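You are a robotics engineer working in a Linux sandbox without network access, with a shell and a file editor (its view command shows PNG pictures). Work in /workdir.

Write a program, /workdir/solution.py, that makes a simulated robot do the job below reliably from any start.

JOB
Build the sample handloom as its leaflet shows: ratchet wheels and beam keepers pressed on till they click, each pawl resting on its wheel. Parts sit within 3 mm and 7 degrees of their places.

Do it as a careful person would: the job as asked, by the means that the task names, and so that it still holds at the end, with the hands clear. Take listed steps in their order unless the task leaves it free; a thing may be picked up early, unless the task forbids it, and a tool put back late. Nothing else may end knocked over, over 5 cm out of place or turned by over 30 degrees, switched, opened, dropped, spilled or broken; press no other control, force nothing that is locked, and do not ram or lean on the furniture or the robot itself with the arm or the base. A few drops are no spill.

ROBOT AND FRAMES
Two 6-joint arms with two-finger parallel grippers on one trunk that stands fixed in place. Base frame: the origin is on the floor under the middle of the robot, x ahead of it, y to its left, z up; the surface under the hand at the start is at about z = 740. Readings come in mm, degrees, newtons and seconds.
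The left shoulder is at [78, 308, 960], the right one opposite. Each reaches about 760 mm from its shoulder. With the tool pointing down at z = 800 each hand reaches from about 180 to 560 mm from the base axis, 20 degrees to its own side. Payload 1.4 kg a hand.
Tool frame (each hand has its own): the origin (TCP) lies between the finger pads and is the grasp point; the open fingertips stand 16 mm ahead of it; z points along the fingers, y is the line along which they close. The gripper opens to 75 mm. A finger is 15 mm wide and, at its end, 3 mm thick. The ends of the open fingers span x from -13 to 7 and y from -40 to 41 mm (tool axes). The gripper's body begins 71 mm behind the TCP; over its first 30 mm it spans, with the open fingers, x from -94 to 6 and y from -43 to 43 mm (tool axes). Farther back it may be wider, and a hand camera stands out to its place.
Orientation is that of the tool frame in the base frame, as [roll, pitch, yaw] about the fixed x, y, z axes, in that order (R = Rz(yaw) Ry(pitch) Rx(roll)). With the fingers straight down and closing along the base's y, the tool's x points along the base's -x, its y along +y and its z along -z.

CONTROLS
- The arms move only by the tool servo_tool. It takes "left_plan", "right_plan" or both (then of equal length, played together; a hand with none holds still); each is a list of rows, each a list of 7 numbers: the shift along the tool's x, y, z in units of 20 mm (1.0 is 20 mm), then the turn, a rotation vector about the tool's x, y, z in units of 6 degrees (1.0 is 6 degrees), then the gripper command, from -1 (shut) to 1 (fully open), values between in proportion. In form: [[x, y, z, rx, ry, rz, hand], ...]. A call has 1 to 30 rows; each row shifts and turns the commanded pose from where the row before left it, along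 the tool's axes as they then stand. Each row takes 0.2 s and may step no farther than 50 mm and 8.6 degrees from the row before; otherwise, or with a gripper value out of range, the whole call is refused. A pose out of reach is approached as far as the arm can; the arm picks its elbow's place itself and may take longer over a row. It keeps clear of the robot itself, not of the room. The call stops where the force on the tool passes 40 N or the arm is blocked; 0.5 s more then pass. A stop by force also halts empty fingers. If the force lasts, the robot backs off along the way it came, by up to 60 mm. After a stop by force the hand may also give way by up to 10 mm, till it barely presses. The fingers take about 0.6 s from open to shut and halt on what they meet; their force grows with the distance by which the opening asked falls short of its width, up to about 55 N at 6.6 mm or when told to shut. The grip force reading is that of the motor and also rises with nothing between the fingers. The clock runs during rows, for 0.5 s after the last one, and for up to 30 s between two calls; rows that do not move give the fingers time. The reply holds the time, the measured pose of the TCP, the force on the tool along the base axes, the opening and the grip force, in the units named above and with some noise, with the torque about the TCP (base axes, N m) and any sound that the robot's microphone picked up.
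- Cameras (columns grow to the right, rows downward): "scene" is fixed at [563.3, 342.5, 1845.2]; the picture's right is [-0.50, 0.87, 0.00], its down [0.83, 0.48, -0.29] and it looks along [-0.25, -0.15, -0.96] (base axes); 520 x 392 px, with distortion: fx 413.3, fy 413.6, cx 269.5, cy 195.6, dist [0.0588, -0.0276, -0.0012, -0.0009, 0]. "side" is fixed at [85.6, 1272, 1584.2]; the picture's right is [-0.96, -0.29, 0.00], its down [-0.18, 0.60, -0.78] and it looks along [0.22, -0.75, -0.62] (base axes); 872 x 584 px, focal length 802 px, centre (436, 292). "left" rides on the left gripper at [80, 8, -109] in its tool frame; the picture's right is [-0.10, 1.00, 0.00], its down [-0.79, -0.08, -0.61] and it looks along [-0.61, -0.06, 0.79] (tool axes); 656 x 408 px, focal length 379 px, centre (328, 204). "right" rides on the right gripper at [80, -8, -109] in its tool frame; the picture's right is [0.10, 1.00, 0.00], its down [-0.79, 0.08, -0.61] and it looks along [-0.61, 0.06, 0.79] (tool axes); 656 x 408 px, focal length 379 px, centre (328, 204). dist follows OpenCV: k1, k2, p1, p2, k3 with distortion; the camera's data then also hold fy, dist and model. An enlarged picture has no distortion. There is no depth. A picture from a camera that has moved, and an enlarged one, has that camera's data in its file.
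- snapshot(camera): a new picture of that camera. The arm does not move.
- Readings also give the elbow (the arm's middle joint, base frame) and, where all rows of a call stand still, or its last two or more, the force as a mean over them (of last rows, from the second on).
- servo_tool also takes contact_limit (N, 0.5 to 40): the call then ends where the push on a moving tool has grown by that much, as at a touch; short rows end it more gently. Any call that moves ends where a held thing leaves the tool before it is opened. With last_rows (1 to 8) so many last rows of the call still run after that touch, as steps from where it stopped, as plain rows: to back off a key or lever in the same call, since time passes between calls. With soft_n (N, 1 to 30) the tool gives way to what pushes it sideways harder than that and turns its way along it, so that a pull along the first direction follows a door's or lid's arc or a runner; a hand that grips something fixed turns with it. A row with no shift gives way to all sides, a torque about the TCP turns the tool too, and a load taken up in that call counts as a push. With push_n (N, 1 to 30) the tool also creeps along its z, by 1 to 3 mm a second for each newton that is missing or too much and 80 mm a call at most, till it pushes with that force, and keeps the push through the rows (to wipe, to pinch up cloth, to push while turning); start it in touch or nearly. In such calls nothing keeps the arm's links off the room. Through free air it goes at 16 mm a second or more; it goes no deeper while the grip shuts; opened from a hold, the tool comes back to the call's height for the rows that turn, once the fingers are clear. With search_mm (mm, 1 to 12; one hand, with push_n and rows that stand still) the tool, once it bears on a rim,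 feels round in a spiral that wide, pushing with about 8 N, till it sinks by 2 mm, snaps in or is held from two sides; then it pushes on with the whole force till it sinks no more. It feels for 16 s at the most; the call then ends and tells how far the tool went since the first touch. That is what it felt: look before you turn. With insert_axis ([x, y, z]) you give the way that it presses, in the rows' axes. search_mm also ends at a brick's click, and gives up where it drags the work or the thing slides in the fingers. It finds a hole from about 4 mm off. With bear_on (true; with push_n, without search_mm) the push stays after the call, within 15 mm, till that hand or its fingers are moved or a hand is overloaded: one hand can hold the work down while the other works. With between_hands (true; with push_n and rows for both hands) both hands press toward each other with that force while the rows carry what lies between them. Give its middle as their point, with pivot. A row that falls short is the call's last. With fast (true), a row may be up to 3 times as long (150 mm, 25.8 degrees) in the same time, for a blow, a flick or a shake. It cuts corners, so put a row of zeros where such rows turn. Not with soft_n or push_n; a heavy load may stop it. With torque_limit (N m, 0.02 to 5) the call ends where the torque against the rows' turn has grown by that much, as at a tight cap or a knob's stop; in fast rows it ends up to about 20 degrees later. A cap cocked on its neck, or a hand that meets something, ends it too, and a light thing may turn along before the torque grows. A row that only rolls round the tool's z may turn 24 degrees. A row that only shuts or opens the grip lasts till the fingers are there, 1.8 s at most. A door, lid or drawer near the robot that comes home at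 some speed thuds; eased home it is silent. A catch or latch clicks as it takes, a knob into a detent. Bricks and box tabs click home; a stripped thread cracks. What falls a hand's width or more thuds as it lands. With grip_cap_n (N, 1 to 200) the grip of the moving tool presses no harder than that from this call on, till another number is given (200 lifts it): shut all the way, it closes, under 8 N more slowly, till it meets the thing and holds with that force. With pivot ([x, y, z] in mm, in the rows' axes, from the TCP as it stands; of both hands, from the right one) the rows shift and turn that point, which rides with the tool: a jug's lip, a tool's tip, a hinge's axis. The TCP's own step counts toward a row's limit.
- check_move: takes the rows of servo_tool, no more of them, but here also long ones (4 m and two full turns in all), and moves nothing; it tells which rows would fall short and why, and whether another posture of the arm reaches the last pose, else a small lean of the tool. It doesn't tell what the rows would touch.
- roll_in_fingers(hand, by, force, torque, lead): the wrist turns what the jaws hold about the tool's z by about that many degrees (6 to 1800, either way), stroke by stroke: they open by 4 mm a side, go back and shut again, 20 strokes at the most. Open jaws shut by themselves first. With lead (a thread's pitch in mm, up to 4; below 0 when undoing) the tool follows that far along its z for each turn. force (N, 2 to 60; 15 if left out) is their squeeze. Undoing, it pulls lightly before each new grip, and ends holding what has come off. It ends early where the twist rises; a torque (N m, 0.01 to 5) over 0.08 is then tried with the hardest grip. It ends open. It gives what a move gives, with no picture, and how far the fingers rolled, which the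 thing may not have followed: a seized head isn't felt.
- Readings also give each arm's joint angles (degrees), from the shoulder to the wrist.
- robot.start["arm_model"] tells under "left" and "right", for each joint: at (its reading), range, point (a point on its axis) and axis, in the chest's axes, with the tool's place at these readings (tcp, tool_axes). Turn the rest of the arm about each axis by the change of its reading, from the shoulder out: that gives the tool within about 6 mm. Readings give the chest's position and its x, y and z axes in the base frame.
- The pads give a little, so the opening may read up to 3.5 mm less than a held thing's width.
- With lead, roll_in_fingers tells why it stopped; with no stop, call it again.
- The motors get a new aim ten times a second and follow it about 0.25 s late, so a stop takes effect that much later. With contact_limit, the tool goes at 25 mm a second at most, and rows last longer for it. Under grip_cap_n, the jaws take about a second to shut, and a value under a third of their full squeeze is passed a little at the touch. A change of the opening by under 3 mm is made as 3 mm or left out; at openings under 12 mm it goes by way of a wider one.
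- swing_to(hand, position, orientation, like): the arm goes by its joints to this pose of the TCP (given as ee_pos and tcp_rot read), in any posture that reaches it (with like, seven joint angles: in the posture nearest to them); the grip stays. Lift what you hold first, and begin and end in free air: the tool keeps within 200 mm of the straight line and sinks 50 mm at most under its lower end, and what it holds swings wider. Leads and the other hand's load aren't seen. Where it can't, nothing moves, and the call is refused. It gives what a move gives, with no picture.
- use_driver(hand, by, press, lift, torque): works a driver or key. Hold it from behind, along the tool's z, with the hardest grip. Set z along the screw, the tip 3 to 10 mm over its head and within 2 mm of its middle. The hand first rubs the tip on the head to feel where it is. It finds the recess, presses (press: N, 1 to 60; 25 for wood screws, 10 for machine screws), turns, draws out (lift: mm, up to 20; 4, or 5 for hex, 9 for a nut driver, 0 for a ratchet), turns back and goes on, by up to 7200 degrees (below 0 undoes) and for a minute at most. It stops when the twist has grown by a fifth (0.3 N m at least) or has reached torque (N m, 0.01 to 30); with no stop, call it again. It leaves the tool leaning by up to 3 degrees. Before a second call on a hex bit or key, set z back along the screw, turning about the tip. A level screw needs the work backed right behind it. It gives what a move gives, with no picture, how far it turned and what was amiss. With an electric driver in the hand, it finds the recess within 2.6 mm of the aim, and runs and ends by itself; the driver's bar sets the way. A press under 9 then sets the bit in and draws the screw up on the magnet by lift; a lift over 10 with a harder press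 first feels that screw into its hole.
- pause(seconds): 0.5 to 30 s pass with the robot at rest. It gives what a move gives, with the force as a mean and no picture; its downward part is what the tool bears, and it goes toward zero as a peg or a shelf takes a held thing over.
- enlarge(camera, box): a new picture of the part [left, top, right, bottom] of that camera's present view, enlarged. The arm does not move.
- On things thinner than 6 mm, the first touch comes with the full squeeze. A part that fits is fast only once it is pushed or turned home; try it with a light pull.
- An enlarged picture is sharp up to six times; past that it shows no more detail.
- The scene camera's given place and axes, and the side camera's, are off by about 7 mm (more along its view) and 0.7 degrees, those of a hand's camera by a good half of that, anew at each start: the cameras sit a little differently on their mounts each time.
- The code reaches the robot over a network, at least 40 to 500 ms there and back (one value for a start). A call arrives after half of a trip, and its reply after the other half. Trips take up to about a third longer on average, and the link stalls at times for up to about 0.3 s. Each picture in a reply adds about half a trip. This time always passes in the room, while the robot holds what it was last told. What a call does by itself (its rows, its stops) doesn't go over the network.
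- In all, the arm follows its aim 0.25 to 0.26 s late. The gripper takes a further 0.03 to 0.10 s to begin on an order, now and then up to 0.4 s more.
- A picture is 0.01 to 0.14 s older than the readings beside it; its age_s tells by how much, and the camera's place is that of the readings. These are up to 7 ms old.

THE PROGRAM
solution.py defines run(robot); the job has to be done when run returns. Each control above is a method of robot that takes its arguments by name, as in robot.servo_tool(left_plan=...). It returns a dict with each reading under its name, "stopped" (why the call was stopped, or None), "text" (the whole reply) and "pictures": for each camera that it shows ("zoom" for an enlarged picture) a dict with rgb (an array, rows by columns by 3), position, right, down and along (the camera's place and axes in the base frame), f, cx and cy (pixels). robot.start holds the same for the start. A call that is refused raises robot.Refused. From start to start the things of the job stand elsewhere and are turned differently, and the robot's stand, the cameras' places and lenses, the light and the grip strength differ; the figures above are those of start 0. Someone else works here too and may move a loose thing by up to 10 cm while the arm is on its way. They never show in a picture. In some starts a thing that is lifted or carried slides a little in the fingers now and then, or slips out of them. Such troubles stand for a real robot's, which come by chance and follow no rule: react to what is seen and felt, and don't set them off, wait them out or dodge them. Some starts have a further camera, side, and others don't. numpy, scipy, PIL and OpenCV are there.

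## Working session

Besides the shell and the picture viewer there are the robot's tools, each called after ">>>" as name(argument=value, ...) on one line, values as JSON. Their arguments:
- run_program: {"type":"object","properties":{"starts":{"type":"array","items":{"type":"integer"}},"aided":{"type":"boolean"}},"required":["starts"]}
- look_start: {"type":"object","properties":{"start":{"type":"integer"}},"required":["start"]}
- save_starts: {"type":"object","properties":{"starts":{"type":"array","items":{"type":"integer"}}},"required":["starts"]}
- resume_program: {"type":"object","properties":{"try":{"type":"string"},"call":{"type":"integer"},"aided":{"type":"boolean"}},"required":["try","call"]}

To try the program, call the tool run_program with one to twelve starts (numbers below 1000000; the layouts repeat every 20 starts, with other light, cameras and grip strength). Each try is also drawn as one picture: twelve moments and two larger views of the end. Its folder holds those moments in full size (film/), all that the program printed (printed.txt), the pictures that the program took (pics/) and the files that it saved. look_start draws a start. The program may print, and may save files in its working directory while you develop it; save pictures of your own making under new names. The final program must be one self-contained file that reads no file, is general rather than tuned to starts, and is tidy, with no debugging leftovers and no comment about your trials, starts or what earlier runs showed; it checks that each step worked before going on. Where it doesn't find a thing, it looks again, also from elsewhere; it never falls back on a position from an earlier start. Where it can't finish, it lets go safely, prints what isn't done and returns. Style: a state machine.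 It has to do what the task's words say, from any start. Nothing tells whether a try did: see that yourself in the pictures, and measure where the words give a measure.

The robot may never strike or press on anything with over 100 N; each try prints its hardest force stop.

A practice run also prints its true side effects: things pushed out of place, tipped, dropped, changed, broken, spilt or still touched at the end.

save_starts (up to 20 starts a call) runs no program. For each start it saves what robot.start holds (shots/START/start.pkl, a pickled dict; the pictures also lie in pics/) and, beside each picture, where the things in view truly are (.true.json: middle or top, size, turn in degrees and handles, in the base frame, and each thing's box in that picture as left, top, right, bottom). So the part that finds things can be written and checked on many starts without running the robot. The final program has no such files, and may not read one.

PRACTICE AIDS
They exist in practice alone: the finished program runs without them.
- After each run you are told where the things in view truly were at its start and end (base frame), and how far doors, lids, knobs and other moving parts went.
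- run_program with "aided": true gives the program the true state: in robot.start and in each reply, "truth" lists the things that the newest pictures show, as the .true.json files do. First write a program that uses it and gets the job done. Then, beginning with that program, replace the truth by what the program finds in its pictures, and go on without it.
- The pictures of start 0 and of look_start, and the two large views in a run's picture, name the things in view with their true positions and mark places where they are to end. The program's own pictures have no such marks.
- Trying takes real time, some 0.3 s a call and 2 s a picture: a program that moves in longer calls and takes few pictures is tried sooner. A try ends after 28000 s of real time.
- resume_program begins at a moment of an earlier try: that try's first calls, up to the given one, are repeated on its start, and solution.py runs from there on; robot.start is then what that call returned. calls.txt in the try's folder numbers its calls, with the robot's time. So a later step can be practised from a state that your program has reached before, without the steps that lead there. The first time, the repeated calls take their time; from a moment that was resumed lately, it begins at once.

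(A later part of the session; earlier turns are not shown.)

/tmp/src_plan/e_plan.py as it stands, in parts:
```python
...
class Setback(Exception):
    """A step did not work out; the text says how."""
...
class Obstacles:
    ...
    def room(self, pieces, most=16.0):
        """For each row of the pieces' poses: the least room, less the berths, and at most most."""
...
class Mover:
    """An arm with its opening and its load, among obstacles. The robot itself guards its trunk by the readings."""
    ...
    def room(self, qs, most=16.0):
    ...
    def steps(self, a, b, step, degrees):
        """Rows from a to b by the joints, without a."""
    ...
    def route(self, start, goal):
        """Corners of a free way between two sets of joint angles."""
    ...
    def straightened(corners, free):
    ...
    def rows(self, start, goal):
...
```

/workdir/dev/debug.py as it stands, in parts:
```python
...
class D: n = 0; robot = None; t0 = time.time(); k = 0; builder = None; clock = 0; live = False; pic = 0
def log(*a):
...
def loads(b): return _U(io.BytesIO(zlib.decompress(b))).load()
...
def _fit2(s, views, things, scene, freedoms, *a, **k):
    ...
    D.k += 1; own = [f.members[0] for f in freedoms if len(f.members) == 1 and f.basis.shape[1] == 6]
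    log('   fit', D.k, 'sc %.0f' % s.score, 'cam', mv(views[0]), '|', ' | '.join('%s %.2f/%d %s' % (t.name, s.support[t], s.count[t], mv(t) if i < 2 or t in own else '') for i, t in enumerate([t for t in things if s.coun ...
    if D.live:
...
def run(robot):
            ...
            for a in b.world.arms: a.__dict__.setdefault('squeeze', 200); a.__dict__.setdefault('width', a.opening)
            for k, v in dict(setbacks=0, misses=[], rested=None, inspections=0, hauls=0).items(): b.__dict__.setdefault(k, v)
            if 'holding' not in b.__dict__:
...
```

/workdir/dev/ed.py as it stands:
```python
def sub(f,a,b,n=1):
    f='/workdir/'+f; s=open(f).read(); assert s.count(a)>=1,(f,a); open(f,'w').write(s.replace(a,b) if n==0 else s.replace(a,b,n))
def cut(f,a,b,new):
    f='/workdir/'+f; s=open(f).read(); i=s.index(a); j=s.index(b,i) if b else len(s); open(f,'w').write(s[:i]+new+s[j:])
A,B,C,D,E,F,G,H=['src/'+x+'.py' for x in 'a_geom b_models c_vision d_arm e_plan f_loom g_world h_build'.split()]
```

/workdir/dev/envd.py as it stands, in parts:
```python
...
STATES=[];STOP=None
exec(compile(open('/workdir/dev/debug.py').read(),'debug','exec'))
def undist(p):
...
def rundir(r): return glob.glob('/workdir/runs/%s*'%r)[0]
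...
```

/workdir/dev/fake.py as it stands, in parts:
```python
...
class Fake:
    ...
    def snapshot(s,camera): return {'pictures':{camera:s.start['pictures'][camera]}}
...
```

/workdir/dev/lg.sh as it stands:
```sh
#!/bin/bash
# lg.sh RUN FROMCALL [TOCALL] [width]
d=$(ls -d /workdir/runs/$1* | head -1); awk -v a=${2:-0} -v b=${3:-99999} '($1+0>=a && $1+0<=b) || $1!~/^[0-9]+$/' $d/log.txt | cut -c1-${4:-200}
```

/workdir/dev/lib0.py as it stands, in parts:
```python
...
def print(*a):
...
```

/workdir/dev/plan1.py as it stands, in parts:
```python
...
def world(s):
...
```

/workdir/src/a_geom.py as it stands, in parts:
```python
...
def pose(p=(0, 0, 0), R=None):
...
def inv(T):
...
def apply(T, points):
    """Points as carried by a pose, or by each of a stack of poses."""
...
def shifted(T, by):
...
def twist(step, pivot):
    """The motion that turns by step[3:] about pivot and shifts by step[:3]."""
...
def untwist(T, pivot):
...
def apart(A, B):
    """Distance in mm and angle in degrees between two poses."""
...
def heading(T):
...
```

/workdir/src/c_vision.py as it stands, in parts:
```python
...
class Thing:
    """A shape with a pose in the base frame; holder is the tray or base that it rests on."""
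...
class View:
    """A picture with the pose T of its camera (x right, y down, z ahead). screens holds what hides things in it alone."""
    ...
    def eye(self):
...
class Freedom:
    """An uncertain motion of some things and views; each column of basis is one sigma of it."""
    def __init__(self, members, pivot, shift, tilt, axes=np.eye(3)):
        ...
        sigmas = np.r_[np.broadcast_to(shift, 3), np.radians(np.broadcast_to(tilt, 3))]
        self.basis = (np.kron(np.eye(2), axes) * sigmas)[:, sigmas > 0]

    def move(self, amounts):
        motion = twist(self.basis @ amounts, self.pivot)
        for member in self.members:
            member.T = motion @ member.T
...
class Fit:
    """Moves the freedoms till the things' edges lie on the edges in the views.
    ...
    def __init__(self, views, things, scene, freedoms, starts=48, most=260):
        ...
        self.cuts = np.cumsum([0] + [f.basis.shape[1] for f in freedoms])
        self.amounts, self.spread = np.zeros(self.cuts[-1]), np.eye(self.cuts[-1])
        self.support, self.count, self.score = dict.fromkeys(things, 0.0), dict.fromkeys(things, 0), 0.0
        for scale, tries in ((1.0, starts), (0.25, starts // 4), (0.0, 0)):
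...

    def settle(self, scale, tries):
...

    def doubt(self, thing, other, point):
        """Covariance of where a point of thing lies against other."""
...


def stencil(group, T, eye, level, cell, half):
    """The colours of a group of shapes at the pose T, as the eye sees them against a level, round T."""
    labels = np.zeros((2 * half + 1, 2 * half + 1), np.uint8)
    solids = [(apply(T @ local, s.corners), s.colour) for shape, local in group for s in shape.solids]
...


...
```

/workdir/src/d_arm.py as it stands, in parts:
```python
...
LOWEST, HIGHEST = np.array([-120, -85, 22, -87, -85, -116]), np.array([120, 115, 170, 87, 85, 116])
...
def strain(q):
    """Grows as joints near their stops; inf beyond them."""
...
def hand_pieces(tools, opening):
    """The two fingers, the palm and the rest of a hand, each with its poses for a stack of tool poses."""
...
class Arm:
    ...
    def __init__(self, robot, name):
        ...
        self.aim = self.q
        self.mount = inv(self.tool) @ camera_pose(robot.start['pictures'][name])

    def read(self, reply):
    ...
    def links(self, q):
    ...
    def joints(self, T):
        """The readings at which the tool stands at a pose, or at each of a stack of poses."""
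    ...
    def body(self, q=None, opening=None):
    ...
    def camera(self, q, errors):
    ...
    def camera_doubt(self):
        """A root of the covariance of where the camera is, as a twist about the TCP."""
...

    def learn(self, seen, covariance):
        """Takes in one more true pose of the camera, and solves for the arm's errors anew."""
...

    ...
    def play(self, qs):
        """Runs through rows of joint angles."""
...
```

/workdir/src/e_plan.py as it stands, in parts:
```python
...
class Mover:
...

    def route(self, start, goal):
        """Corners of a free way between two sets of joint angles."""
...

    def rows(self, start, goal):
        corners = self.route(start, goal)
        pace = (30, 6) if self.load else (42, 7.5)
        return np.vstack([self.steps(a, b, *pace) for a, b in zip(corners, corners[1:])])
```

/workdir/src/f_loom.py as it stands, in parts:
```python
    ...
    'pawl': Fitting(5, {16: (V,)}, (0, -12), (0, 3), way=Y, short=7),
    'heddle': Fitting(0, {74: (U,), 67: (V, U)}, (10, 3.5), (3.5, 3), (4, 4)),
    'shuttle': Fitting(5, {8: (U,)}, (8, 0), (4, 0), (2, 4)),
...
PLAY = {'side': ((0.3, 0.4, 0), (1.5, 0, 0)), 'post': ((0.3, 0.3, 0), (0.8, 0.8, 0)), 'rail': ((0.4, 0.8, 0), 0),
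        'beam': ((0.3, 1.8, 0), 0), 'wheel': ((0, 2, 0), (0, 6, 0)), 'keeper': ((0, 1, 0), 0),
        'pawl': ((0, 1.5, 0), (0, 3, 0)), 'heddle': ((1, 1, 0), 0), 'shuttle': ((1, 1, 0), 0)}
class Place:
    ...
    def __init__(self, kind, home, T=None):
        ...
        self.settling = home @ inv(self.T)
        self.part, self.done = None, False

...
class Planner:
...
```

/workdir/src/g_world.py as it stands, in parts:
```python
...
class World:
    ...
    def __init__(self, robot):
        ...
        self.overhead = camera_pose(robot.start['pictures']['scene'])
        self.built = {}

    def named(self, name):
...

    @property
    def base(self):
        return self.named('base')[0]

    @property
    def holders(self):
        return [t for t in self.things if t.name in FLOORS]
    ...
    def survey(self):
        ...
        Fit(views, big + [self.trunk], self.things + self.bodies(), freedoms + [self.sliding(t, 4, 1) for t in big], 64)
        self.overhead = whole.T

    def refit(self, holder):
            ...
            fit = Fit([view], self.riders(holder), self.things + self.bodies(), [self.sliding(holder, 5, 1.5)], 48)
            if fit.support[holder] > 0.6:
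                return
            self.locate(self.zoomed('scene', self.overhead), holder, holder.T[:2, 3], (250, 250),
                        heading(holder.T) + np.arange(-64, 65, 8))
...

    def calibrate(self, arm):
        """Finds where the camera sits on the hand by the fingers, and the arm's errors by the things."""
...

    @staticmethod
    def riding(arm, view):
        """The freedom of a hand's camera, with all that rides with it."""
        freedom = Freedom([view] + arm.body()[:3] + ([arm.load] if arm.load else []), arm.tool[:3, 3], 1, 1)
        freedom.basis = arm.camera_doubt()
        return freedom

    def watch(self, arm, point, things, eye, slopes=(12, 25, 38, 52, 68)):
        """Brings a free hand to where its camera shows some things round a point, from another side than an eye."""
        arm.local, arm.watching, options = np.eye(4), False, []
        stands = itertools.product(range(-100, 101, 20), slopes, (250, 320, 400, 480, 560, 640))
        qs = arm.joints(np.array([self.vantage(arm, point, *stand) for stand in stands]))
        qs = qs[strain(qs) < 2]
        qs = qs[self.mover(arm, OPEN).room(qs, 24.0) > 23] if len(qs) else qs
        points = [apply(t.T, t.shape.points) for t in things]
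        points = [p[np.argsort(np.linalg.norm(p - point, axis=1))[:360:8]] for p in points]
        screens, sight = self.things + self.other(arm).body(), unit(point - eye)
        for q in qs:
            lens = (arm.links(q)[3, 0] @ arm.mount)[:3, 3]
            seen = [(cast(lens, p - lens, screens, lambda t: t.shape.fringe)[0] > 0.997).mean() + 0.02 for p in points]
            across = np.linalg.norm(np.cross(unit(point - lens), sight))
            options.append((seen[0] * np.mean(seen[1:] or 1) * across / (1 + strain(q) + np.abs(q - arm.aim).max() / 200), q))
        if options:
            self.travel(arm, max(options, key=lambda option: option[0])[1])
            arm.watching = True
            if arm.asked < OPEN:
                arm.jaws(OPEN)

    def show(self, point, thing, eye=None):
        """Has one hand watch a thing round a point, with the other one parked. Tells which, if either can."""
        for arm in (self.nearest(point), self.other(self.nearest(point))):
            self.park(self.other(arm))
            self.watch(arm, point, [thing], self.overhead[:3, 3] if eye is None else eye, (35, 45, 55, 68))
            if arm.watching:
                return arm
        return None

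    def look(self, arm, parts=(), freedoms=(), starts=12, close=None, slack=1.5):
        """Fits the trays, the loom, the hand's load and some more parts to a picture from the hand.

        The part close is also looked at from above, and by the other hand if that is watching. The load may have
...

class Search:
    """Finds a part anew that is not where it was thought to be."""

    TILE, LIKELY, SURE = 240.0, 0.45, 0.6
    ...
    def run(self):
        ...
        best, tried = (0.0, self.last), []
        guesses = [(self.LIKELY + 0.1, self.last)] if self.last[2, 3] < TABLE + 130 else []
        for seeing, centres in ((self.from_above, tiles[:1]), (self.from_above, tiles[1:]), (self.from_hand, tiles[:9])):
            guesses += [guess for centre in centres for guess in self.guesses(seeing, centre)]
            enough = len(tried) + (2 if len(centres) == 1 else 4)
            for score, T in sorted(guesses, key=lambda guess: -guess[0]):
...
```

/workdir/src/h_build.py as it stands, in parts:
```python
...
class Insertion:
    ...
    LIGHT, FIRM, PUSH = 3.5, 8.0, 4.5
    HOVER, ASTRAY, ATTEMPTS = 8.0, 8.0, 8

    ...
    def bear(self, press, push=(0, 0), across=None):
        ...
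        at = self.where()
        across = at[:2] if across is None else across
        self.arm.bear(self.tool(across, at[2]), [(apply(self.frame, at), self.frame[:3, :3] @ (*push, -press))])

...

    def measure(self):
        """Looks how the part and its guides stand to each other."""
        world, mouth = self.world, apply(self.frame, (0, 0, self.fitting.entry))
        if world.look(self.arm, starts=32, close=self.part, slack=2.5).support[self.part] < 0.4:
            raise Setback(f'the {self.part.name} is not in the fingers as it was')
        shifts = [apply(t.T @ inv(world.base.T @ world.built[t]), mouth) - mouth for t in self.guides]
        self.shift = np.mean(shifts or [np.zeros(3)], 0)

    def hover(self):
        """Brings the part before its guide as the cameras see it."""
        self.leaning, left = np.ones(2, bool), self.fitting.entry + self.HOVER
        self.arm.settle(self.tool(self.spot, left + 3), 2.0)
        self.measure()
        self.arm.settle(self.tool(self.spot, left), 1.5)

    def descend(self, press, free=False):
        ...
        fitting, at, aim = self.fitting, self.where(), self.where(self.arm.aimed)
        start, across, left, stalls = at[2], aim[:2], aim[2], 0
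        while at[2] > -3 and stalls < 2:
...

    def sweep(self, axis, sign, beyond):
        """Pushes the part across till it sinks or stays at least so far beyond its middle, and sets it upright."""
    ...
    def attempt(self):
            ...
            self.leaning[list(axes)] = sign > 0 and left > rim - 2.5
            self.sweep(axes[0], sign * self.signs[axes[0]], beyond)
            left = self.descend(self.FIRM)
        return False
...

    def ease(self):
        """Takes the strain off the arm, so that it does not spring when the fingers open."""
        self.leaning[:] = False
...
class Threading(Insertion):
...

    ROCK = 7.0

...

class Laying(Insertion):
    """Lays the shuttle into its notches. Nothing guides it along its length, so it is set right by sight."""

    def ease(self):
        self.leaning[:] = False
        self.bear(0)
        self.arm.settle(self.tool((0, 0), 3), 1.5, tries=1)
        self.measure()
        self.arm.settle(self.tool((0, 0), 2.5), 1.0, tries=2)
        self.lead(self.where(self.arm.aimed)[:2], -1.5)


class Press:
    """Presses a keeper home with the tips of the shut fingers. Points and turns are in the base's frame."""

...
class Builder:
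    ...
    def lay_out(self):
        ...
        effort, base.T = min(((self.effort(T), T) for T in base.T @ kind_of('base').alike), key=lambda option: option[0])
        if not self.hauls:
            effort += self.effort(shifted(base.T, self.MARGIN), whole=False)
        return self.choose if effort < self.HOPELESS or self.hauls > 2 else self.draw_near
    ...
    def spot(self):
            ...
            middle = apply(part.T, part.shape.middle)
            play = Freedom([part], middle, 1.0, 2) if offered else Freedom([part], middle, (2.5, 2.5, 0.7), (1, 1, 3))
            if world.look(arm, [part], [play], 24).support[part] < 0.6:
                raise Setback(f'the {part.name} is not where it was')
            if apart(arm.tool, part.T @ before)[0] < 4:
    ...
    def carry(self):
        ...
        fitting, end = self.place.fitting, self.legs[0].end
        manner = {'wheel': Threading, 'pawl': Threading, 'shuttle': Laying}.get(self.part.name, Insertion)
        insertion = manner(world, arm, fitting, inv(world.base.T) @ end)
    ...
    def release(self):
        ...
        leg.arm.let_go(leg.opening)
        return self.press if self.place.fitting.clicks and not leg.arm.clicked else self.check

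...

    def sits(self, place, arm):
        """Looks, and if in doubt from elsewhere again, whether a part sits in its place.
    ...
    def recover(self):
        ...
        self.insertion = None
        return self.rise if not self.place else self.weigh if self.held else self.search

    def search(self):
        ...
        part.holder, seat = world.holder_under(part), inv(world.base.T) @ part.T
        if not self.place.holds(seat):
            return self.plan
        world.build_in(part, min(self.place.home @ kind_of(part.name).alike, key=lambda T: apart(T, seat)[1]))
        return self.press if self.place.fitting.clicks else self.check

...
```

```bash
cd /workdir; python3 dev/tr.py 046 24,25,30,33 wheel 46 | cut -c1-620; echo; python3 dev/tr.py 046 33 pawl 46 | cut -c1-620;  echo; python3 dev/tr.py 046 25,30,33 keeper 30 | cut -c1-420; echo; python3 dev/tr.py 046 33 heddle 60 | cut -c1-800
```

```text
24 602 False h 0,2,28 L -1,4,25 L -1,4,22 L 0,3,22 L 1,3,22 B4 0,3,18 L 1,4,21 B4 2,4,18 L 1,4,21 B4 0,5,18 L 1,5,21 B4 2,5,18 L 1,5,21 B4 0,5,18 B4 0,7,18 B4 0,8,18 m 2,8,15
24 641 False h 1,4,27 L 1,4,30 L 1,5,28 B4 2,5,19 L 1,5,21 L 0,5,21 B4 0,5,18 L 1,5,21 B4 0,5,18 L 0,6,21 B4 0,6,18 L 0,6,21 B4 0,6,19 B4 0,6,18 B4 0,7,18 m 1,6,15 B4s 0,5,15 B4s 0,4,15 B4s 0,3,15 B5s 0,4,14 B5s 0,5,14 B3 0,6,15 B4 1,6,15 B5 0,6,14 B6 1,8,13 B7 0,9,12 B7 0,10,13 m 0,10,16
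24 924 False h 0,3,26 L 2,3,33 B4 2,2,23 L 2,3,26 B4 2,2,21 L 2,2,23 L 2,3,24 B4 2,2,20 L 2,2,23 B4 2,2,20 L 3,2,23 B4 2,2,20 L 2,2,23 B4 2,2,20 L 2,2,23 B4 2,2,20 L 2,2,23 B4 2,2,20 L 2,2,23 B4 3,2,20 L 3,2,23 B4 4,2,20 L 2,2,23 L 2,2,24 B4 3,2,20 L 3,2,23 B4 4,2,20 L 3,2,24 B4 3,2,20 L 3,2,23 B4 4,2,20 L 3,2,23 B4 3,1,20 L 4,2,23 L 3,2,24 B4 4,1,20 L 4,2,24 B4 5,1,20 L 3,2,24 B4 3,1,20 L 3,2,24 B4 4,1,20 L 3,2,24 B4 4,2,20 L 4,2,24 B4 4,1,20
24 961 False h 2,5,29 L 3,6,36 B4 3,5,34 L 3,5,36 B4 2,5,34 B4 3,5,34 m 2,5,29 B4s 2,7,28 B4s 3,7,29 B5s 4,8,27 B5s 3,5,20 B3 4,5,21 B4 5,5,20 B5 5,5,20 B6 5,6,19 B7 5,6,19 m 4,5,22
24 998 False h -2,4,32 L -2,5,30 L -1,4,25 L 0,3,20 L 0,3,19 L 0,4,17 B4 -2,6,2 L -3,2,-5 m 0,2,-15 B4s -2,2,-21 B5s -5,3,-31 B5s -9,8,-42 B3 -10,14,-45 B4 -13,17,-51 B5 -21,20,-71 B6 -31,30,-98 B7 -40,47,-120 B7 -52,89,-186 m -48,92,-189
25 792 True h 0,3,27 L -1,3,26 L -1,3,22 L 1,3,21 L 0,2,18 L 1,3,17 L 1,3,16 B4 1,3,11 L 0,2,10 L 1,2,9 B8 0,3,1 L 1,3,4 B8 0,3,1 L 1,2,4 B8 0,3,-0 L 0,3,2 B8 0,3,-1 L 0,3,2 B8 0,3,-1 L 0,2,2 B8 -1,3,-1 L 0,2,2 B8 -1,3,-2 L 0,2,2 B8 -1,3,-1 L 0,2,1 B8 -1,3,-2 L 0,2,1 B8 -1,3,-2 L 0,3,1 B8 -1,3,-2 L 0,2,1 B8 -1,3,-2 L 0,2,1 B8 -1,3,-2 L 0,2,1 B8 -1,3,-2 L -1,2,1 B8 -1,3,-2 L -1,3,1 B8 -2,3,-2 L -1,2,1 B8 -2,3,-3 L -1,2,0 B8 -2,3,-3 L -2,2,0
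25 994 True h 0,2,28 L 1,4,26 L -1,4,22 L -1,2,21 B4 -1,2,17 L -1,2,20 B4 -1,1,17 L 0,1,17 L 0,2,16 B4 0,2,13 L 0,0,10 L 0,0,10 B8 0,1,2 L -1,1,5 B8 0,1,2 L -1,0,5 B8 0,1,2 L -1,1,5 B8 0,1,2 L -1,1,5 B8 0,1,1 L -1,0,4 B8 0,1,1 L -1,1,4 B8 0,1,1 L 0,0,4 B8 0,1,1 L 0,0,4 B8 0,1,1 L 0,1,4 B8 1,1,1 L 0,0,4 B8 0,1,0 L 0,0,4 B8 0,1,0 L 0,0,4 B8 1,1,0 L 0,1,3 B8 0,1,-0 L 0,1,3 B8 1,1,-0 L 0,1,3 B8 1,1,-0 L 0,1,2 B8 1,1,-1 L 0,1,2
30 696 True h 0,3,27 L -1,3,27 L 0,2,24 L 0,4,22 L 1,3,21 L 2,3,21 B4 1,3,19 B4 2,3,18 B4 3,4,18 m 1,4,15 B4s 0,4,15 B4s 0,2,15 B4s -1,-2,12 B4s -1,-2,11 B5s 0,-2,10 B5s -1,-1,1 B3 0,-1,2 B4 0,-1,1 B5 0,-1,0 B6 0,0,0 B7 0,0,-0 m 0,-1,2
30 819 True h -1,3,27 L 1,3,25 L 1,3,22 L -2,4,20 L 0,3,20 B4 0,3,16 L -1,3,19 B4 -1,3,17 L -1,3,19 B4 -1,4,16 L -1,3,19 B4 -2,3,16 L -1,3,19 B4 -2,3,16 m -1,3,15 B4s 1,1,13 B4s 1,0,9 B5s 0,0,8 B5s 0,1,1 B3 0,1,2 B4 0,2,1 B5 0,2,0 B6 -1,2,0 B7 -1,2,-0 m 0,0,1
33 680 True h -1,3,27 L 0,3,26 L 0,3,22 L 0,3,22 L 0,3,20 B4 0,4,16 L -1,4,19 B4 -1,4,15 L -1,4,18 B4 -1,5,15 L -1,5,18 B4 -1,5,15 L -1,4,18 B4 -2,4,16 B4 -1,5,15 B4 -2,5,15 m 1,5,14 B4s 1,5,14 B4s 0,3,14 B4s 0,0,11 B5s 1,0,9 B5s 0,1,-0 B3 0,3,0 B4 1,3,-0 B5 1,3,-1 B6 0,3,-1 B7 1,3,-1 B7 1,3,-2 m 1,5,2
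33 823 True h 0,3,26 L 1,4,25 L 0,4,21 L 0,3,20 L -1,2,19 L 0,2,17 L 0,2,15 B4 0,2,12 L 1,2,10 L 0,1,9 B8 1,2,1 L 0,2,4 B8 1,3,1 L 0,3,3 B8 1,3,-0 L 0,3,3 B8 1,3,-0 L 0,3,2 B8 1,3,-0 L 0,3,2 B8 1,3,-1 L 0,3,2 B8 2,2,-1 L 0,3,2 B8 1,3,-1 L 0,3,1 B8 2,2,-1 m -5,4,-0 B4s -4,4,1 B4s -5,4,1 B4s -5,3,1 B5s -4,4,0 B3 -5,4,1 B4 -5,4,1 B5 -5,4,0 B6 -4,4,-0 B7 -4,3,-0 m -2,2,2

33 1259 True h 0,2,26 L 0,2,25 L 0,3,23 L 0,3,23 L 0,3,22 B4 -1,1,12 L 0,2,14 B4 -1,2,10 L 0,0,6 L 0,1,4 B8 -2,2,-4 m 0,-1,-2 B4s 0,-1,0 B4s 0,-1,-0 B4s 0,-2,0 B5s 0,-1,-1 B3 1,-1,0 B4 0,-1,-0 B5 2,-1,-0 B6 0,-1,-1 B7 0,-1,-1 m 0,-1,-1
33 1336 True h 0,2,26 L 1,4,25 L -1,4,22 L 0,4,21 L -1,4,18 L -1,4,17 B4 0,4,6 L 1,4,4 L 0,4,3 B8 1,4,-4 m -1,2,-4 B4s -1,2,-3 B5s -1,2,-4 B3 -1,2,-4 B4 -1,2,-4 B5 -1,2,-4 B6 -1,2,-4 B7 -1,2,-5 m -1,3,-2

25 1070 True h 4,-1,26 L 4,2,24 L 3,1,22 L 4,-1,18 L 4,0,17 L 3,0,16 B4 3,0,16 B4s 2,-1,16 B4s -1,-1,15 B4s -2,-2,12 B4s -2,-2,11 B5s -2,-2,11 B5s -1,-3,5 B8 -1,-4,0 L 0,-2,-0 B8 -1,-3,-0
30 1213 True h 3,0,26 L 3,0,23 L 5,-1,20 L 4,0,18 L 4,0,17 L 3,0,16 B4 3,0,16 B4 2,0,16 B4s 2,0,16 B4s 0,0,16 B4s -3,0,15 B4s -3,0,14 B4s -3,0,13 B5s -2,-1,12 B5s -2,-3,8 B8 -2,-4,3 L -1,-3,1 L 0,-2,1 B8 -1,-3,0 B8 -2,-3,-0
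33 910 True h 3,1,27 L 4,0,23 L 4,0,20 L 4,0,18 L 4,0,16 B4 2,0,16 B4s 1,0,16 B4s 0,0,15 B4s 0,-1,12 B5s 0,-1,12 B5s 0,-4,4 B8 0,-1,1 L 1,0,2 B8 1,0,1
33 974 True h -4,0,28 L -4,1,24 L -3,0,20 L -5,0,18 L -5,0,16 L -5,0,13 L -5,0,11 L -3,1,6 L -3,1,5 L -3,0,2 L -3,0,0 L -3,0,-2 B8 -3,-1,-2 B8 -3,-1,-3
33 1064 True h 4,0,26 L 4,2,24 L 4,1,21 L 5,-1,17 L 5,0,16 L 3,1,16 B4 3,0,16 B4 3,1,16 B4s 1,0,16 B4s 1,1,15 B4s 1,1,16 B4s 0,1,15 B4s -2,0,12 B4s -2,0,10 B5s -1,0,10 B5s -1,-1,1 B8 1,-1,0 B8 1,-1,-0 B8 1,-1,0
33 1156 True h -3,0,28 L -4,1,24 L -4,1,22 L -4,0,19 L -4,0,17 L -4,0,16 B4 -4,0,16 B4s -3,1,16 B4s -1,2,15 B4s 0,2,15 B4s 1,3,15 B4s 1,3,14 B4s 3,4,11 B5s 2,4,10 B5s 4,2,1 B8 3,2,-0 B8 2,2,-0 B8 2,1,-0

33 1403 False h 3,2,85 L 4,5,82 L 4,4,78 L 3,2,76 L 3,3,74 L 5,4,75 B4 4,1,74 B4 3,1,74 B4s 3,0,74 B4s -6,-3,69 B5s -7,-2,67 B8 -6,-2,67 B8 -5,-2,67 B4s -5,-3,67 B4s -4,-4,67 B4s -4,-7,68 B4s -5,-8,68 B4s -4,-8,68 B4s -4,-10,68 B5s -5,-7,67 B5s -6,-4,69 B8 -5,-2,70 B8 -4,-2,70 B4s -6,-1,70 B4s -8,-1,70 B4s -9,-1,70 B5s -9,-1,70 B5s -8,-1,70 B8 -7,-1,70 B8 -5,-1,70 B4s -5,0,70 B4s -5,4,71 B4s -5,9,70 B4s -6,14,70 B5s -7,14,71 B8 -7,14,70
33 1450 False h 4,-2,84 L 3,-4,78 L 4,-3,77 L 3,-2,76 L 4,-1,74 L 4,0,73 B4 3,0,73 B4 2,0,73 B4s -4,-3,67 B5s -7,-3,68 B5s -7,-4,67 B8 -5,-4,67 B8 -4,-4,67 B4s -5,-3,68 B4s -5,-2,68 B4s -4,2,68 B4s -5,3,68 B4s -5,5,69 B4s -4,6,69 B4s -4,7,69 B4s -5,8,69 B4s -5,9,69 B5s -5,7,67 B5s -4,4,69 B8 -3,0,69 B8 -3,0,70 B4s -5,0,71 B4s -8,0,71 B4s -9,0,71 B5s -9,0,70 B5s -7,0,70 B8 -5,-1,70 B8 -3,-2,70 B4s -3,-3,70 B4s -4,-6,70 B4s -4,-13,70 B5s -4,-13,71 B5s -4,-14,71 B8 -4,-14,71 B8 -4,-13,71
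33 1496 False h -4,3,83 L -4,3,78 L -4,3,76 L -4,2,74 L -4,3,74 B4 -4,1,73 B4 -4,0,74 B4s -2,-1,73 B4s 4,-2,69 B5s 7,-3,67 B5s 6,-1,66 B8 4,0,65 B8 4,0,65 B4s 5,-2,66 B4s 4,-3,66 B4s 5,-5,67 B4s 4,-7,68 B4s 4,-8,67 B4s 4,-10,68 B5s 5,-8,66 B5s 5,-6,68 B8 4,-1,68 B8 3,0,69 B4s 6,0,70 B4s 7,0,70 B4s 8,-1,70 B4s 9,-1,70 B5s 9,-1,70 B5s 7,0,69 B8 6,0,68 B8 5,1,68 B4s 4,3,69 B4s 5,6,69 B4s 6,11,69 B5s 6,15,69 B5s 5,15,70 B8 6,15,70 B8 6,14,70
33 1524 True h 3,3,85 L 2,3,80 L 3,4,78 L 2,3,74 L 4,3,74 L 5,3,74 B4 -1,-3,64 L -1,1,62 L 0,0,58 L 0,1,56 L 0,0,49 L 0,0,38 L 0,1,27 L 0,0,14 L 0,0,8 L 0,0,5 L 0,0,2 L 0,1,1 L 0,0,1 B8 0,0,0 B8 0,0,0
```

```bash
cd /workdir; cat > dev/t.py <<'EOF'
exec(open('/workdir/dev/ed.py').read())
# --- anchored freedoms
sub(C,'''        self.basis = (np.kron(np.eye(2), axes) * sigmas)[:, sigmas > 0]

    def move(self, amounts):
        motion = twist(self.basis @ amounts, self.pivot)
''','''        self.basis, self.moved = (np.kron(np.eye(2), axes) * sigmas)[:, sigmas > 0], np.zeros(6)

    def since(self, T):
        """Counts the motion from a pose of the first member."""
        self.moved = untwist(self.members[0].T @ inv(T), self.pivot)
        return self

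    @property
    def amounts(self):
        return np.linalg.pinv(self.basis) @ self.moved

    def move(self, amounts):
        motion, self.moved = twist(self.basis @ amounts, self.pivot), self.moved + self.basis @ amounts
''')
sub(C,"self.amounts, self.spread = np.zeros(self.cuts[-1]), np.eye(self.cuts[-1])","self.amounts, self.spread = np.concatenate([f.amounts for f in freedoms]), np.eye(self.cuts[-1])")
cut(C,"    def doubt(self, thing, other, point):","\n\ndef stencil",'''    def shares(self, thing, least):
        """The support of a thing in each view that shows at least so many of its edge points."""
        return {m.view: (m.trust > 0.55).mean() for m in self.marks if m.thing is thing and len(m.trust) >= least}
''')
sub(C,"        self.support, self.count, self.score =","        self.support, self.count, self.score =")
sub(G,"        self.built = {}\n","        self.built, self.anchors = {}, {}\n")
sub(G,"        self.overhead = whole.T\n","        self.overhead, self.anchors = whole.T, {t: t.T for t in self.holders}\n")
sub(G,"""            if fit.support[holder] > 0.6:
                return
""","""            self.anchors[holder] = holder.T
            if fit.support[holder] > 0.6:
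                return
""")
cut(G,"    def calibrate(self, arm):","    def watch(",'''    @staticmethod
    def find_mount(arm, pictures):
        """Finds where the camera sits on the hand by the fingers in some of its pictures."""
        fingers, nominal = [Thing('finger', shape, T[0]) for shape, T in hand_pieces(pose()[None], arm.opening)[:3]], arm.nominal_mount
        for spread in (1, 2):
            views = [View(picture, nominal) for picture in pictures]
            freedom = Freedom(views, nominal[:3, 3], spread * np.array((2.7, 2.7, 7)), 0.25, nominal[:3, :3])
            if min(Fit(views, fingers[:2], fingers, [freedom], 64 * spread ** 2).support.values()) > 0.65:
                arm.mount = views[0].T
                return

    def calibrate(self, arm):
        """Finds an arm's errors by how its camera sees the things from several sides."""
        tray = self.named('frame tray' if arm.side > 0 else 'fittings tray')[0]
        near, far, pictures = apply(tray.T, tray.shape.middle), self.base.T[:3, 3], []
        shots = [(0.5, 0, 55), (0.0, 0, 75), (0.2, 75, 65), (0.2, -75, 65), (1.0, 0, 50), (0.4, 45, 45), (0.4, -45, 45),
                 (0.0, 0, 40)]
        for share, bearing, slope in shots:
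            qs = arm.joints(np.array([self.vantage(arm, near + share * (far - near), bearing, slope, d) for d in (400, 450, 500)]))
            qs = qs[np.isfinite(strain(qs))]
            lower = arm.joints(shifted(arm.links(qs)[3], (20, 0, -45)))
            qs = qs[self.mover(arm).room(np.where(np.isfinite(lower), lower, qs)) > 15] if len(qs) else qs
            if len(qs):
                self.travel(arm, qs[0])
                pictures.append(self.robot.snapshot(camera=arm.name)['pictures'][arm.name])
                self.find_mount(arm, pictures)
                view = View(pictures[-1], arm.tool @ arm.mount)
                riding = self.riding(arm, view)
                seen = self.holders + [t for t in self.things if t.name.endswith(('side', 'beam'))]
                fit = Fit([view], seen, self.things + riding.members[1:] + self.other(arm).body(), [riding], 100, 150)
                if fit.share(seen) > 0.5:
                    arm.learn(view.T, riding.basis @ fit.spread @ riding.basis.T)
        if len(arm.sightings) < 3 or arm.mount is arm.nominal_mount:
            raise Setback(f'the {arm.name} camera does not show the things')

    @staticmethod
    def riding(arm, view):
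        """The freedom of a hand's camera, with all that rides with it."""
        freedom = Freedom([view] + arm.body()[:3] + ([arm.load] if arm.load else []), arm.tool[:3, 3], 1, 1)
        freedom.basis = arm.camera_doubt()
        return freedom.since(arm.camera(arm.q, arm.errors))

''')
sub(D,"        self.mount = inv(self.tool)","        self.mount = self.nominal_mount = inv(self.tool)")
cut(G,"    def look(self","\n\nclass Search",'''    def play(self):
        """Puts the built parts back in their seats, and tells their freedoms in them."""
        axes, freedoms = self.base.T[:3, :3], []
        for part, seat in self.built.items():
            part.T = self.base.T @ seat
            freedoms.append(Freedom([part], part.T[:3, 3], *PLAY[part.name.split()[-1]], axes))
        rocking = [t for t in self.built if not t.name.endswith(('side', 'post', 'heddle'))]
        return freedoms + [Freedom(rocking, self.base.T[:3, 3], (0, 1.5, 0), 0, axes)]

    @staticmethod
    def slipping(arm, slack):
        """Puts a hand's load flush with the pads, and tells its freedom to slide on them by about slack mm."""
        tool, slipped = arm.tool, untwist(arm.grip @ inv(arm.flush), np.zeros(3)) * (1, 0, 1, 0, 1, 0)
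        arm.load.T = tool @ twist(slipped, np.zeros(3)) @ arm.flush
        along_x, _, along_z = slack + 0.012 * np.ptp(apply(arm.grip, arm.load.shape.corners), axis=0)
        return Freedom([arm.load], tool[:3, 3], (along_x, 0.4, along_z), (0.5, 2 * slack, 0.5), tool[:3, :3])

    def look(self, arm, parts=(), freedoms=(), starts=12, close=None, slack=1.5):
        """Fits the trays, the loom, the hand's load and some more parts to a picture from the hand.

        The part close is also looked at from above, and by the other hand if that is watching."""
        views, other = [View(self.robot.snapshot(camera=arm.name)['pictures'][arm.name], arm.tool @ arm.mount)], self.other(arm)
        riding, steady = self.riding(arm, views[0]), [*self.holders, *self.built]
        placing = [riding] + [self.sliding(t, 1.5, 0.4).since(self.anchors[t]) for t in self.holders]
        if close:
            field = apply(close.T, close.shape.middle), close.shape.reach + 170
            views.append(self.zoomed('scene', self.overhead, *field))
            if other.watching:
                views.append(self.zoomed(other.name, other.tool @ other.mount, *field))
                placing.append(self.riding(other, views[-1]))
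        freedoms = [*placing, *freedoms, *self.play()] + ([self.slipping(arm, slack)] if arm.load else [])
        parts = list(dict.fromkeys(filter(None, [*parts, *steady, arm.load])))
        scene = self.things + riding.members[1:4] + arm.body()[3:] + other.body()
        fit = Fit(views, parts, scene, freedoms, starts, 160)
        if fit.share(steady) < 0.58:
            for freedom in placing:
                freedom.basis = 3 * freedom.basis
            fit = Fit(views, parts, scene, freedoms, 64, 160)
        if close:
            self.anchors.update({t: t.T for t in self.holders if fit.shares(t, 50).get(views[1], 0) > 0.6})
        elif fit.share(steady) > 0.65 and sum(fit.count[t] for t in steady) > 120 and arm.unfamiliar:
            arm.learn(views[0].T, riding.basis @ fit.spread[:6, :6] @ riding.basis.T)
        for seeing, view in zip((arm, other), views[::2]):
            seeing.local = view.T @ inv(seeing.camera(seeing.q, seeing.errors))
        if arm.load:
            arm.grip = inv(arm.tool) @ arm.load.T
        return fit
''')
sub(D,'''    def learn(self, seen, covariance):''','''    @property
    def unfamiliar(self):
        """Whether the arm stands free in a posture unlike those that its errors were found in."""
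        return all(np.abs(q - self.q).max() > 22 for q, *_ in self.sightings) and apart(self.tool, self.aimed)[0] < 4

    def learn(self, seen, covariance):''')
sub(G,"guesses = [(self.LIKELY + 0.1, self.last)]","guesses = [(np.inf, self.last)]")
sub(G,"(2 if len(centres) == 1 else 4)","(3 if len(centres) == 1 else 4)")
sub(H,"        if not self.hauls:\n            effort +=","        self.world.anchors[base] = base.T\n        if not self.hauls:\n            effort +=")
EOF
python3 dev/t.py; grep -n "doubt(" src/*.py | grep -v "self.doubt\|def " ; bash dev/lg.sh 046_start28 560 630 170 | grep -v "^[0-9]* *[LB][0-9 ]"
```

```text
src/g_world.py:181:        freedom.basis = arm.camera_doubt()
567     ATTEMPT warp beam True
568 == release warp beam clock 927 real 914
570 == check warp beam clock 931 real 916
573    fit 103 sc 719 cam [-0.5 -1.6 -0.2] 0.2 | warp beam 0.83/475 [ 0.5 -1.1  0.3] 0.1 | fittings tray 0.38/55 [1.5 1.5 0. ] 0.3 | base 0.92/169  | frame tray 0.96/120 
573    placed 1.2 0.1
573    play plai[-0.2  0.  -0. ] pinn[-0.3  0.1 -0. ] post[ 0.1  0.1 -0. ] post[ 0.2 -0.1  0. ] rail[-0.7  0.7  0. ] rail[0.3 0.9 0. ] clot[-0.5  1.2  0. ] warp[-0.3  1.1
573 == choose warp beam clock 931 real 920
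573 == plan wheel clock 931 real 920
573    PLAN wheel 8.1 [('right', 'pass'), ('left', 'place')]
573 == spot wheel clock 931 real 921
577    fit 104 sc 92 cam [-2.9 -2.2  3.3] 0.1 | wheel 0.83/140 [ 0.9 -0.6  0.2] 2.9 | fittings tray 0.90/158 [ 0.6 -0.1  0. ] 0.1 0.1s
579    fit 105 sc 93 cam [-0.  -0.7  0.4] 0.2 | wheel 0.81/142 [-0.1  0.   0.3] 0.3 | fittings tray 0.90/158 [-0.2  0.2  0. ] 0.1 0.1s
579 == grasp wheel clock 946 real 931
585 == weigh wheel clock 955 real 937
586    fit 106 sc 97 cam [ 0.2  1.  -1.2] 0.2 | fittings tray 0.96/134 [0.2 0.1 0. ] 0.0 | base 1.00/17 [ 0.  -0.2  0. ] 0.0 | wheel 0.79/151 [ 0.   2.1 -2.2] 0.4 0.2s
586 == plan wheel clock 955 real 938
586    PLAN wheel 7.6 [('right', 'pass'), ('left', 'place')]
586 == offer wheel clock 955 real 938
588    fit 107 sc 224 cam [-3.  -1.3  3.2] 0.3 | fittings tray 0.78/160 [ 0.5 -2.2  0. ] 0.1 | base 0.98/154 [1.  2.5 0. ] 0.1 | plain side 0.90/126  | rail 0.96/113  | c
588 == spot wheel clock 962 real 945
591    fit 108 sc 25 cam [ 2.7  3.2 -2.6] 0.4 | wheel 1.00/81 [-0.5 -1.3  1. ] 1.4 0.1s
593    fit 109 sc 30 cam [-0.7  0.8 -0.2] 0.0 | wheel 0.99/79 [ 0.1 -0.2  0.1] 0.4 0.1s
593 == grasp wheel clock 971 real 954
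603 == weigh wheel clock 984 real 966
604    fit 110 sc 20 cam [ 0. -0.  0.] 0.0 | wheel 0.98/55 [-0.7  0.1  0.4] 0.3 0.0s
604 == plan wheel clock 984 real 967
604    PLAN wheel 1.4 [('left', 'place')]
604 == carry wheel clock 984 real 967
605    SETBACK no free way for the arm
605 == recover wheel clock 990 real 980
609 == weigh wheel clock 1002 real 989
610    fit 111 sc 19 cam [-0. -0.  0.] 0.0 | wheel 0.98/53 [-0.4 -0.2  0.1] 0.3 0.1s
610 == plan wheel clock 1002 real 990
610    PLAN wheel 1.5 [('left', 'place')]
610 == carry wheel clock 1002 real 990
610    SETBACK no free way for the arm
610 == recover wheel clock 1002 real 997
614 == weigh wheel clock 1014 real 1006
615    fit 112 sc 18 cam [ 0. -0.  0.] 0.0 | wheel 0.98/51 [-0.3 -0.1  0.3] 0.3 0.1s
615 == plan wheel clock 1014 real 1007
615    PLAN wheel 1.7 [('left', 'place')]
615 == carry wheel clock 1014 real 1007
615    SETBACK no free way for the arm
615 == recover wheel clock 1014 real 1013
619 == weigh wheel clock 1025 real 1022
620    fit 113 sc 18 cam [ 0. -0.  0.] 0.0 | wheel 0.98/49 [-0.4 -0.   0.4] 0.3 0.0s
620 == plan wheel clock 1025 real 1023
620    PLAN wheel 1.7 [('left', 'place')]
620 == carry wheel clock 1025 real 1023
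620    SETBACK no free way for the arm
620 == recover wheel clock 1025 real 1028
624 == weigh wheel clock 1036 real 1039
625    fit 114 sc 17 cam [-0. -0.  0.] 0.0 | wheel 0.98/49 [-0.4 -0.1  0.3] 0.4 0.1s
625 == plan wheel clock 1036 real 1040
625    PLAN wheel 1.7 [('left', 'place')]
625 == carry wheel clock 1036 real 1040
625    SETBACK no free way for the arm
625 == recover wheel clock 1036 real 1046
625 stopped on purpose
625 END clock 1036 real 1046
```

```bash
cd /workdir; cat > dev/t.py <<'EOF'
exec(open('/workdir/dev/envd.py').read())
b=loads(open(glob.glob(rundir('046_start28')+'/state0610_carry.pk')[0],'rb').read())[0]
w=b.world; leg=b.legs[0]; arm=leg.arm; f=b.place.fitting
I=Threading(w,arm,f,inv(w.base.T)@leg.end)
print('base',w.base.T[:3,3],heading(w.base.T))
goal=I.tool((0,0),f.entry+Planner.STAND_OFF); arm.local=np.eye(4); q=arm.joints(goal)
print('from',arm.aim,'to',q,goal[:3,3],goal[:3,2])
m=w.mover(arm); print('room',m.room([arm.aim,q]))
for t in w.things:
    if t is not arm.load:
        r=Mover(arm,[t],arm.opening,arm.load,arm.grip).room([q],30.)[0]
        if r<25: print(t.name,r)
qs=m.steps(arm.aim,q,18,5); print(m.room(qs))
for d in (20,40,60,80,120):
    for n,T in (('back',goal@pose(-d*Z)),('up',shifted(goal,d*Z))):
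        qq=arm.joints(T); print(d,n,qq,m.room([qq],40.) if np.isfinite(qq).all() else None)
EOF
python3 dev/t.py
```

```text
base [425.6 209.  762. ] -174.26659888801757
from [-26.5  -5.1 141.7 -36.2 -14.2  29.7] to [ 6.9 51.7 65.1 63.1 -0.2 -1.4] [496.1 356.2 827.8] [ 0.  0. -1.]
room [16. 12.]
cloth beam 18.381460704963132
pinned side 21.505812570817213
rail 17.841273201864
leaflet 12.0
[16.  16.  16.  16.  16.  16.  16.  16.  16.  16.  16.  16.  13.5  7.3 -1.1 -3.3 -4.1 -4.5 -3.2 -4.8 -6.1 -2.8 -4.3  7.9 12. ]
20 back [ 6.9 50.5 62.6 66.8 -0.2 -1.4] [12.]
20 up [ 6.9 50.6 62.5 66.8 -0.2 -1.4] [12.]
40 back [ 6.9 49.7 59.5 70.7 -0.2 -1.4] [12.]
40 up [ 6.9 49.8 59.3 70.8 -0.2 -1.4] [12.]
60 back [ 6.9 49.2 55.8 74.9 -0.2 -1.4] [12.]
60 up [ 6.9 49.4 55.4 75.  -0.2 -1.4] [12.]
80 back [ 6.9 49.3 51.1 79.5 -0.2 -1.3] [14.]
80 up [ 6.9 49.5 50.7 79.7 -0.2 -1.4] [14.]
120 back [ 6.9 51.7 37.5 90.6 -0.2 -1.3] [17.]
120 up [ 6.9 52.3 36.4 91.1 -0.2 -1.4] [17.]
```

```bash
cd /workdir; cat > dev/t.py <<'EOF'
exec(open('/workdir/dev/ed.py').read())
cut(E,"    def route(self, start, goal):","    @staticmethod\n    def straightened",'''    def route(self, start, goal, margin):
        """Corners of a way between two sets of joint angles that leaves a margin in mm, if one is found."""
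        ends = self.room([start, goal])

        def free(a, b):
            qs = self.steps(a, b, 1.5 * margin + 2, 5)
            away = np.minimum(*(np.abs(qs - end).max(1) + 2 * room for end, room in zip((start, goal), ends)))
            needed = np.minimum(away / 2 - 1.5, margin)
            return all((self.room(qs[part], margin + 0.5) > needed[part]).all()
                       for part in (slice(len(qs) // 2, None, 5), slice(None)))

        if free(start, goal):
            return [start, goal]
        rng, trees = np.random.default_rng(1), ([[start]], [[goal]])
        for turn_number in range(250):
            grown, other = trees[turn_number % 2], trees[1 - turn_number % 2]
            branch = grown[rng.integers(len(grown)) if turn_number > 12 else 0]
            q = branch[-1] + rng.uniform(0, 0.5) * (other[0][0] - branch[-1]) + rng.normal(size=6) * min(2 + turn_number / 3, 20)
            q = q + rng.uniform(0, 1) * np.array([0, -26, -6, 14, 0, 0])
            if turn_number < 4:
                q = self.arm.joints(shifted(self.arm.links(branch[-1])[3, 0], (120, 60)[turn_number // 2] * Z))
            q = np.clip(np.where(np.isfinite(q), q, branch[-1]), LOWEST, HIGHEST)
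            if self.room([q])[0] > 0.7 * margin and free(branch[-1], q):
                grown.append(branch + [q])
                nearest = min(other, key=lambda b: np.abs(b[-1] - q).sum())
                if free(q, nearest[-1]):
                    corners = grown[-1] + nearest[::-1]
                    return self.straightened(corners if corners[0] is start else corners[::-1], free)
        return None

''')
cut(E,"    def rows(self, start, goal):",None,'''    def rows(self, start, goal):
        corners = self.route(start, goal, 11.0) or self.route(start, goal, 5.0)
        if not corners:
            raise Setback('there is no free way for the arm')
        pace = (30, 6) if self.load else (42, 7.5)
        return np.vstack([self.steps(a, b, *pace) for a, b in zip(corners, corners[1:])])
''')
# --- insertion
sub(H,'''        across = at[:2] if across is None else across
        self.arm.bear(self.tool(across, at[2]), [''','''        across = np.clip(at[:2] if across is None else across, -self.ASTRAY - 2, self.ASTRAY + 2)
        self.arm.bear(self.tool(across, max(at[2], -5)), [''')
cut(H,"    def measure(self):","    def hover(self):",'''    def measure(self):
        """Looks how the part and its guides stand to each other."""
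        world, mouth = self.world, apply(self.frame, (0, 0, self.fitting.entry))
        fit = world.look(self.arm, starts=32, close=self.part, slack=2.5)
        if fit.support[self.part] < 0.55:
            fit = world.look(self.arm, starts=96, close=self.part, slack=7.0)
        if max(fit.shares(self.part, 12).values(), default=0) < 0.5:
            raise Setback(f'the {self.part.name} is not in the fingers as it was')
        if fit.share([world.base, *world.built]) < 0.45:
            raise Setback('the loom is not where it was')
        shifts = [apply(t.T @ inv(world.base.T @ world.built[t]), mouth) - mouth for t in self.guides]
        self.shift = np.mean(shifts or [np.zeros(3)], 0)

''')
cut(H,"        start, across, left, stalls = at[2]","    def sweep(",'''        start, least, across, left, stalls = at[2], at[2], aim[:2], aim[2], 0
        while at[2] > -3 and stalls < 2:
            self.leaning &= at[2] > fitting.levels - 4
            if free:
                across = self.spot + np.clip(across + 0.6 * (self.spot - at[:2]) - self.spot, -3, 3)
                left -= np.clip(min(abs(left - level) for level in (*fitting.rims, fitting.short)) / 2, 2.5, 12)
                self.lead(across, left)
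                at = self.where()
                free = at[2] - left < (3 if at[2] < fitting.entry + 2 else 6)
            else:
                if at[2] < start - 5:
                    press = self.FIRM if at[2] < min(fitting.rims) - 4 else self.LIGHT
                self.bear(press)
                at = self.where()
                across, left, free = at[:2], at[2] - 0.5, at[2] < least - self.SPRING
                stalls = 0 if at[2] < least - 0.8 else stalls + 1
            least = min(least, at[2])
        return at[2]

    def rewind(self, axis):
        """Lifts the part off a rim, and lands it again where a sweep along an axis begins."""
        at = self.where()
        self.lead(at[:2], at[2] + 3)
        self.lead(np.where(np.arange(2) == axis, 1.3 * self.spot, at[:2]), at[2] + 3)
        self.bear(self.LIGHT)

''')
sub(H,"    HOVER, ASTRAY, ATTEMPTS = 8.0, 8.0, 8","    HOVER, ASTRAY, SPRING, ATTEMPTS = 8.0, 8.0, 2.5, 8")
sub(H,"""            self.sweep(axes[0], sign * self.signs[axes[0]], beyond)
""","""            if sign > 0 and self.where()[axes[0]] * self.signs[axes[0]] > 2:
                self.rewind(axes[0])
            self.sweep(axes[0], sign * self.signs[axes[0]], beyond)
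""")
cut(H,"    ROCK = 7.0","    def ease(self):\n        self.bear(0)",'''    ROCK, PUSH, SPRING = 7.0, 7.5, 4.5

    def bear(self, press, push=(0, 0), across=None):
        """The part is held to its line, since friction would carry the loose beam along with it."""
        super().bear(press, push, self.spot if across is None else across)

    def attempt(self):
        self.hover()
        self.shift = self.shift - self.ROCK * self.frame[:3, 2]
        self.descend(self.LIGHT, free=True)
        self.measure()
        at = self.where()
        if np.abs(at[:2]).max() > self.ASTRAY or at[2] < -self.ASTRAY:
            return False
        if at[2] > self.fitting.short:
            self.sweep(V, self.signs[V], 0.5)
        self.leaning[:] = False
        for press in (3, 4, 5, 6, 7):
            self.bear(press)
        self.measure()
        at = self.where()
        return -self.ASTRAY < at[2] < self.fitting.short and np.linalg.norm(at[:2]) < self.ASTRAY

''')
cut(H,"class Laying(Insertion):","class Press:",'''class Laying(Insertion):
    """Lays the shuttle or a keeper into its notches. Nothing guides it along V, so it is set right by sight."""

    def ease(self):
        self.leaning[:] = False
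        self.bear(0)
        if not self.arm.clicked:
            self.arm.settle(self.tool((0, 0), 4), 1.5, tries=1)
            self.measure()
            self.arm.settle(self.tool((0, 0), 3.5), 1.0, tries=2)
            self.lead(self.where(self.arm.aimed)[:2], -1.0)


''')
sub(H,"'shuttle': Laying}","'keeper': Laying, 'shuttle': Laying}")
sub(F,"{74: (U,), 67: (V, U)}","{74: (U,), 67: (U, V)}")
sub(F,"        self.part, self.done = None, False","        self.part, self.done, self.fast, self.pressed = None, False, False, False")
sub(H,"""            play = Freedom([part], middle, 1.0, 2) if offered""","""            play = Freedom([part], middle, 2.5, 2) if offered""")
sub(H,".support[part] < 0.6:\n                raise Setback(f'the {part.name} is not where it was')",".support[part] < (0.45 if offered else 0.6):\n                raise Setback(f'the {part.name} is not where it was')")
cut(H,"        return self.press if self.place.fitting.clicks and not leg.arm.clicked","    def sits(",'''        self.place.fast, self.place.pressed = leg.arm.clicked or not self.place.fitting.clicks, False
        return self.check if self.place.fast else self.press

    def press(self):
        manner = Clamp if self.part.name == 'wheel' else Press
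        self.place.pressed = True
        self.place.fast = any(manner(self.world, self.world.built[self.part]).run() for _ in range(2))
        if not self.place.fast:
            raise Setback(f'the {self.part.name} does not click')
        return self.check

''')
sub(H,"""        if not self.place.holds(seat):
            return self.plan
""","""        if not self.place.holds(seat) or self.place.pressed and not self.place.fast:
            return self.plan
""")
sub(H,"        return self.press if self.place.fitting.clicks else self.check","        return self.press if self.place.fitting.clicks and not self.place.fast else self.check")
sub(H,"""        return self.rise if not self.place else self.weigh if self.held else self.search
""","""        if not self.place:
            return self.rise
        if not self.held:
            return self.search
        for holder in self.world.holders:
            self.world.refit(holder)
        return self.weigh
""")
sub('dev/debug.py',"            for k, v in dict(setbacks=0","""            b.world.__dict__.setdefault('anchors', {t: t.T for t in b.world.holders})
            for p in b.places: p.__dict__.setdefault('fast', p.done); p.__dict__.setdefault('pressed', False)
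            for k, v in dict(setbacks=0""")
sub('dev/debug.py',"    log('   fit', D.k,","    log('   fit', D.k, 'W' if len(a) > 1 and a[:2] == (64, 160) else '',")
EOF
python3 dev/t.py
cat > dev/t.py <<'EOF'
exec(open('/workdir/dev/envd.py').read())
b=loads(open(glob.glob(rundir('046_start28')+'/state0610_carry.pk')[0],'rb').read())[0]
w=b.world; leg=b.legs[0]; arm=leg.arm; f=b.place.fitting
I=Threading(w,arm,f,inv(w.base.T)@leg.end)
goal=I.tool((0,0),f.entry+Planner.STAND_OFF); arm.local=np.eye(4); q=arm.joints(goal)
t=time.time(); print(np.array(w.mover(arm).route(arm.aim,q,11)),time.time()-t)
EOF
python3 dev/t.py; grep -n "pressed" src/*.py
```

```text
[[-26.5  -5.1 141.7 -36.2 -14.2  29.7]
 [  6.9  52.3  36.4  87.   -0.2  -1.4]
 [  6.9  51.7  65.1  63.1  -0.2  -1.4]] 0.07441020011901855
src/f_loom.py:47:        self.part, self.done, self.fast, self.pressed = None, False, False, False
src/h_build.py:88:        While it is free it is steered. Against a stop, that would drag it sideways, so there it is pressed."""
src/h_build.py:575:        self.place.fast, self.place.pressed = leg.arm.clicked or not self.place.fitting.clicks, False
src/h_build.py:580:        self.place.pressed = True
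src/h_build.py:655:        if not self.place.holds(seat) or self.place.pressed and not self.place.fast:
```

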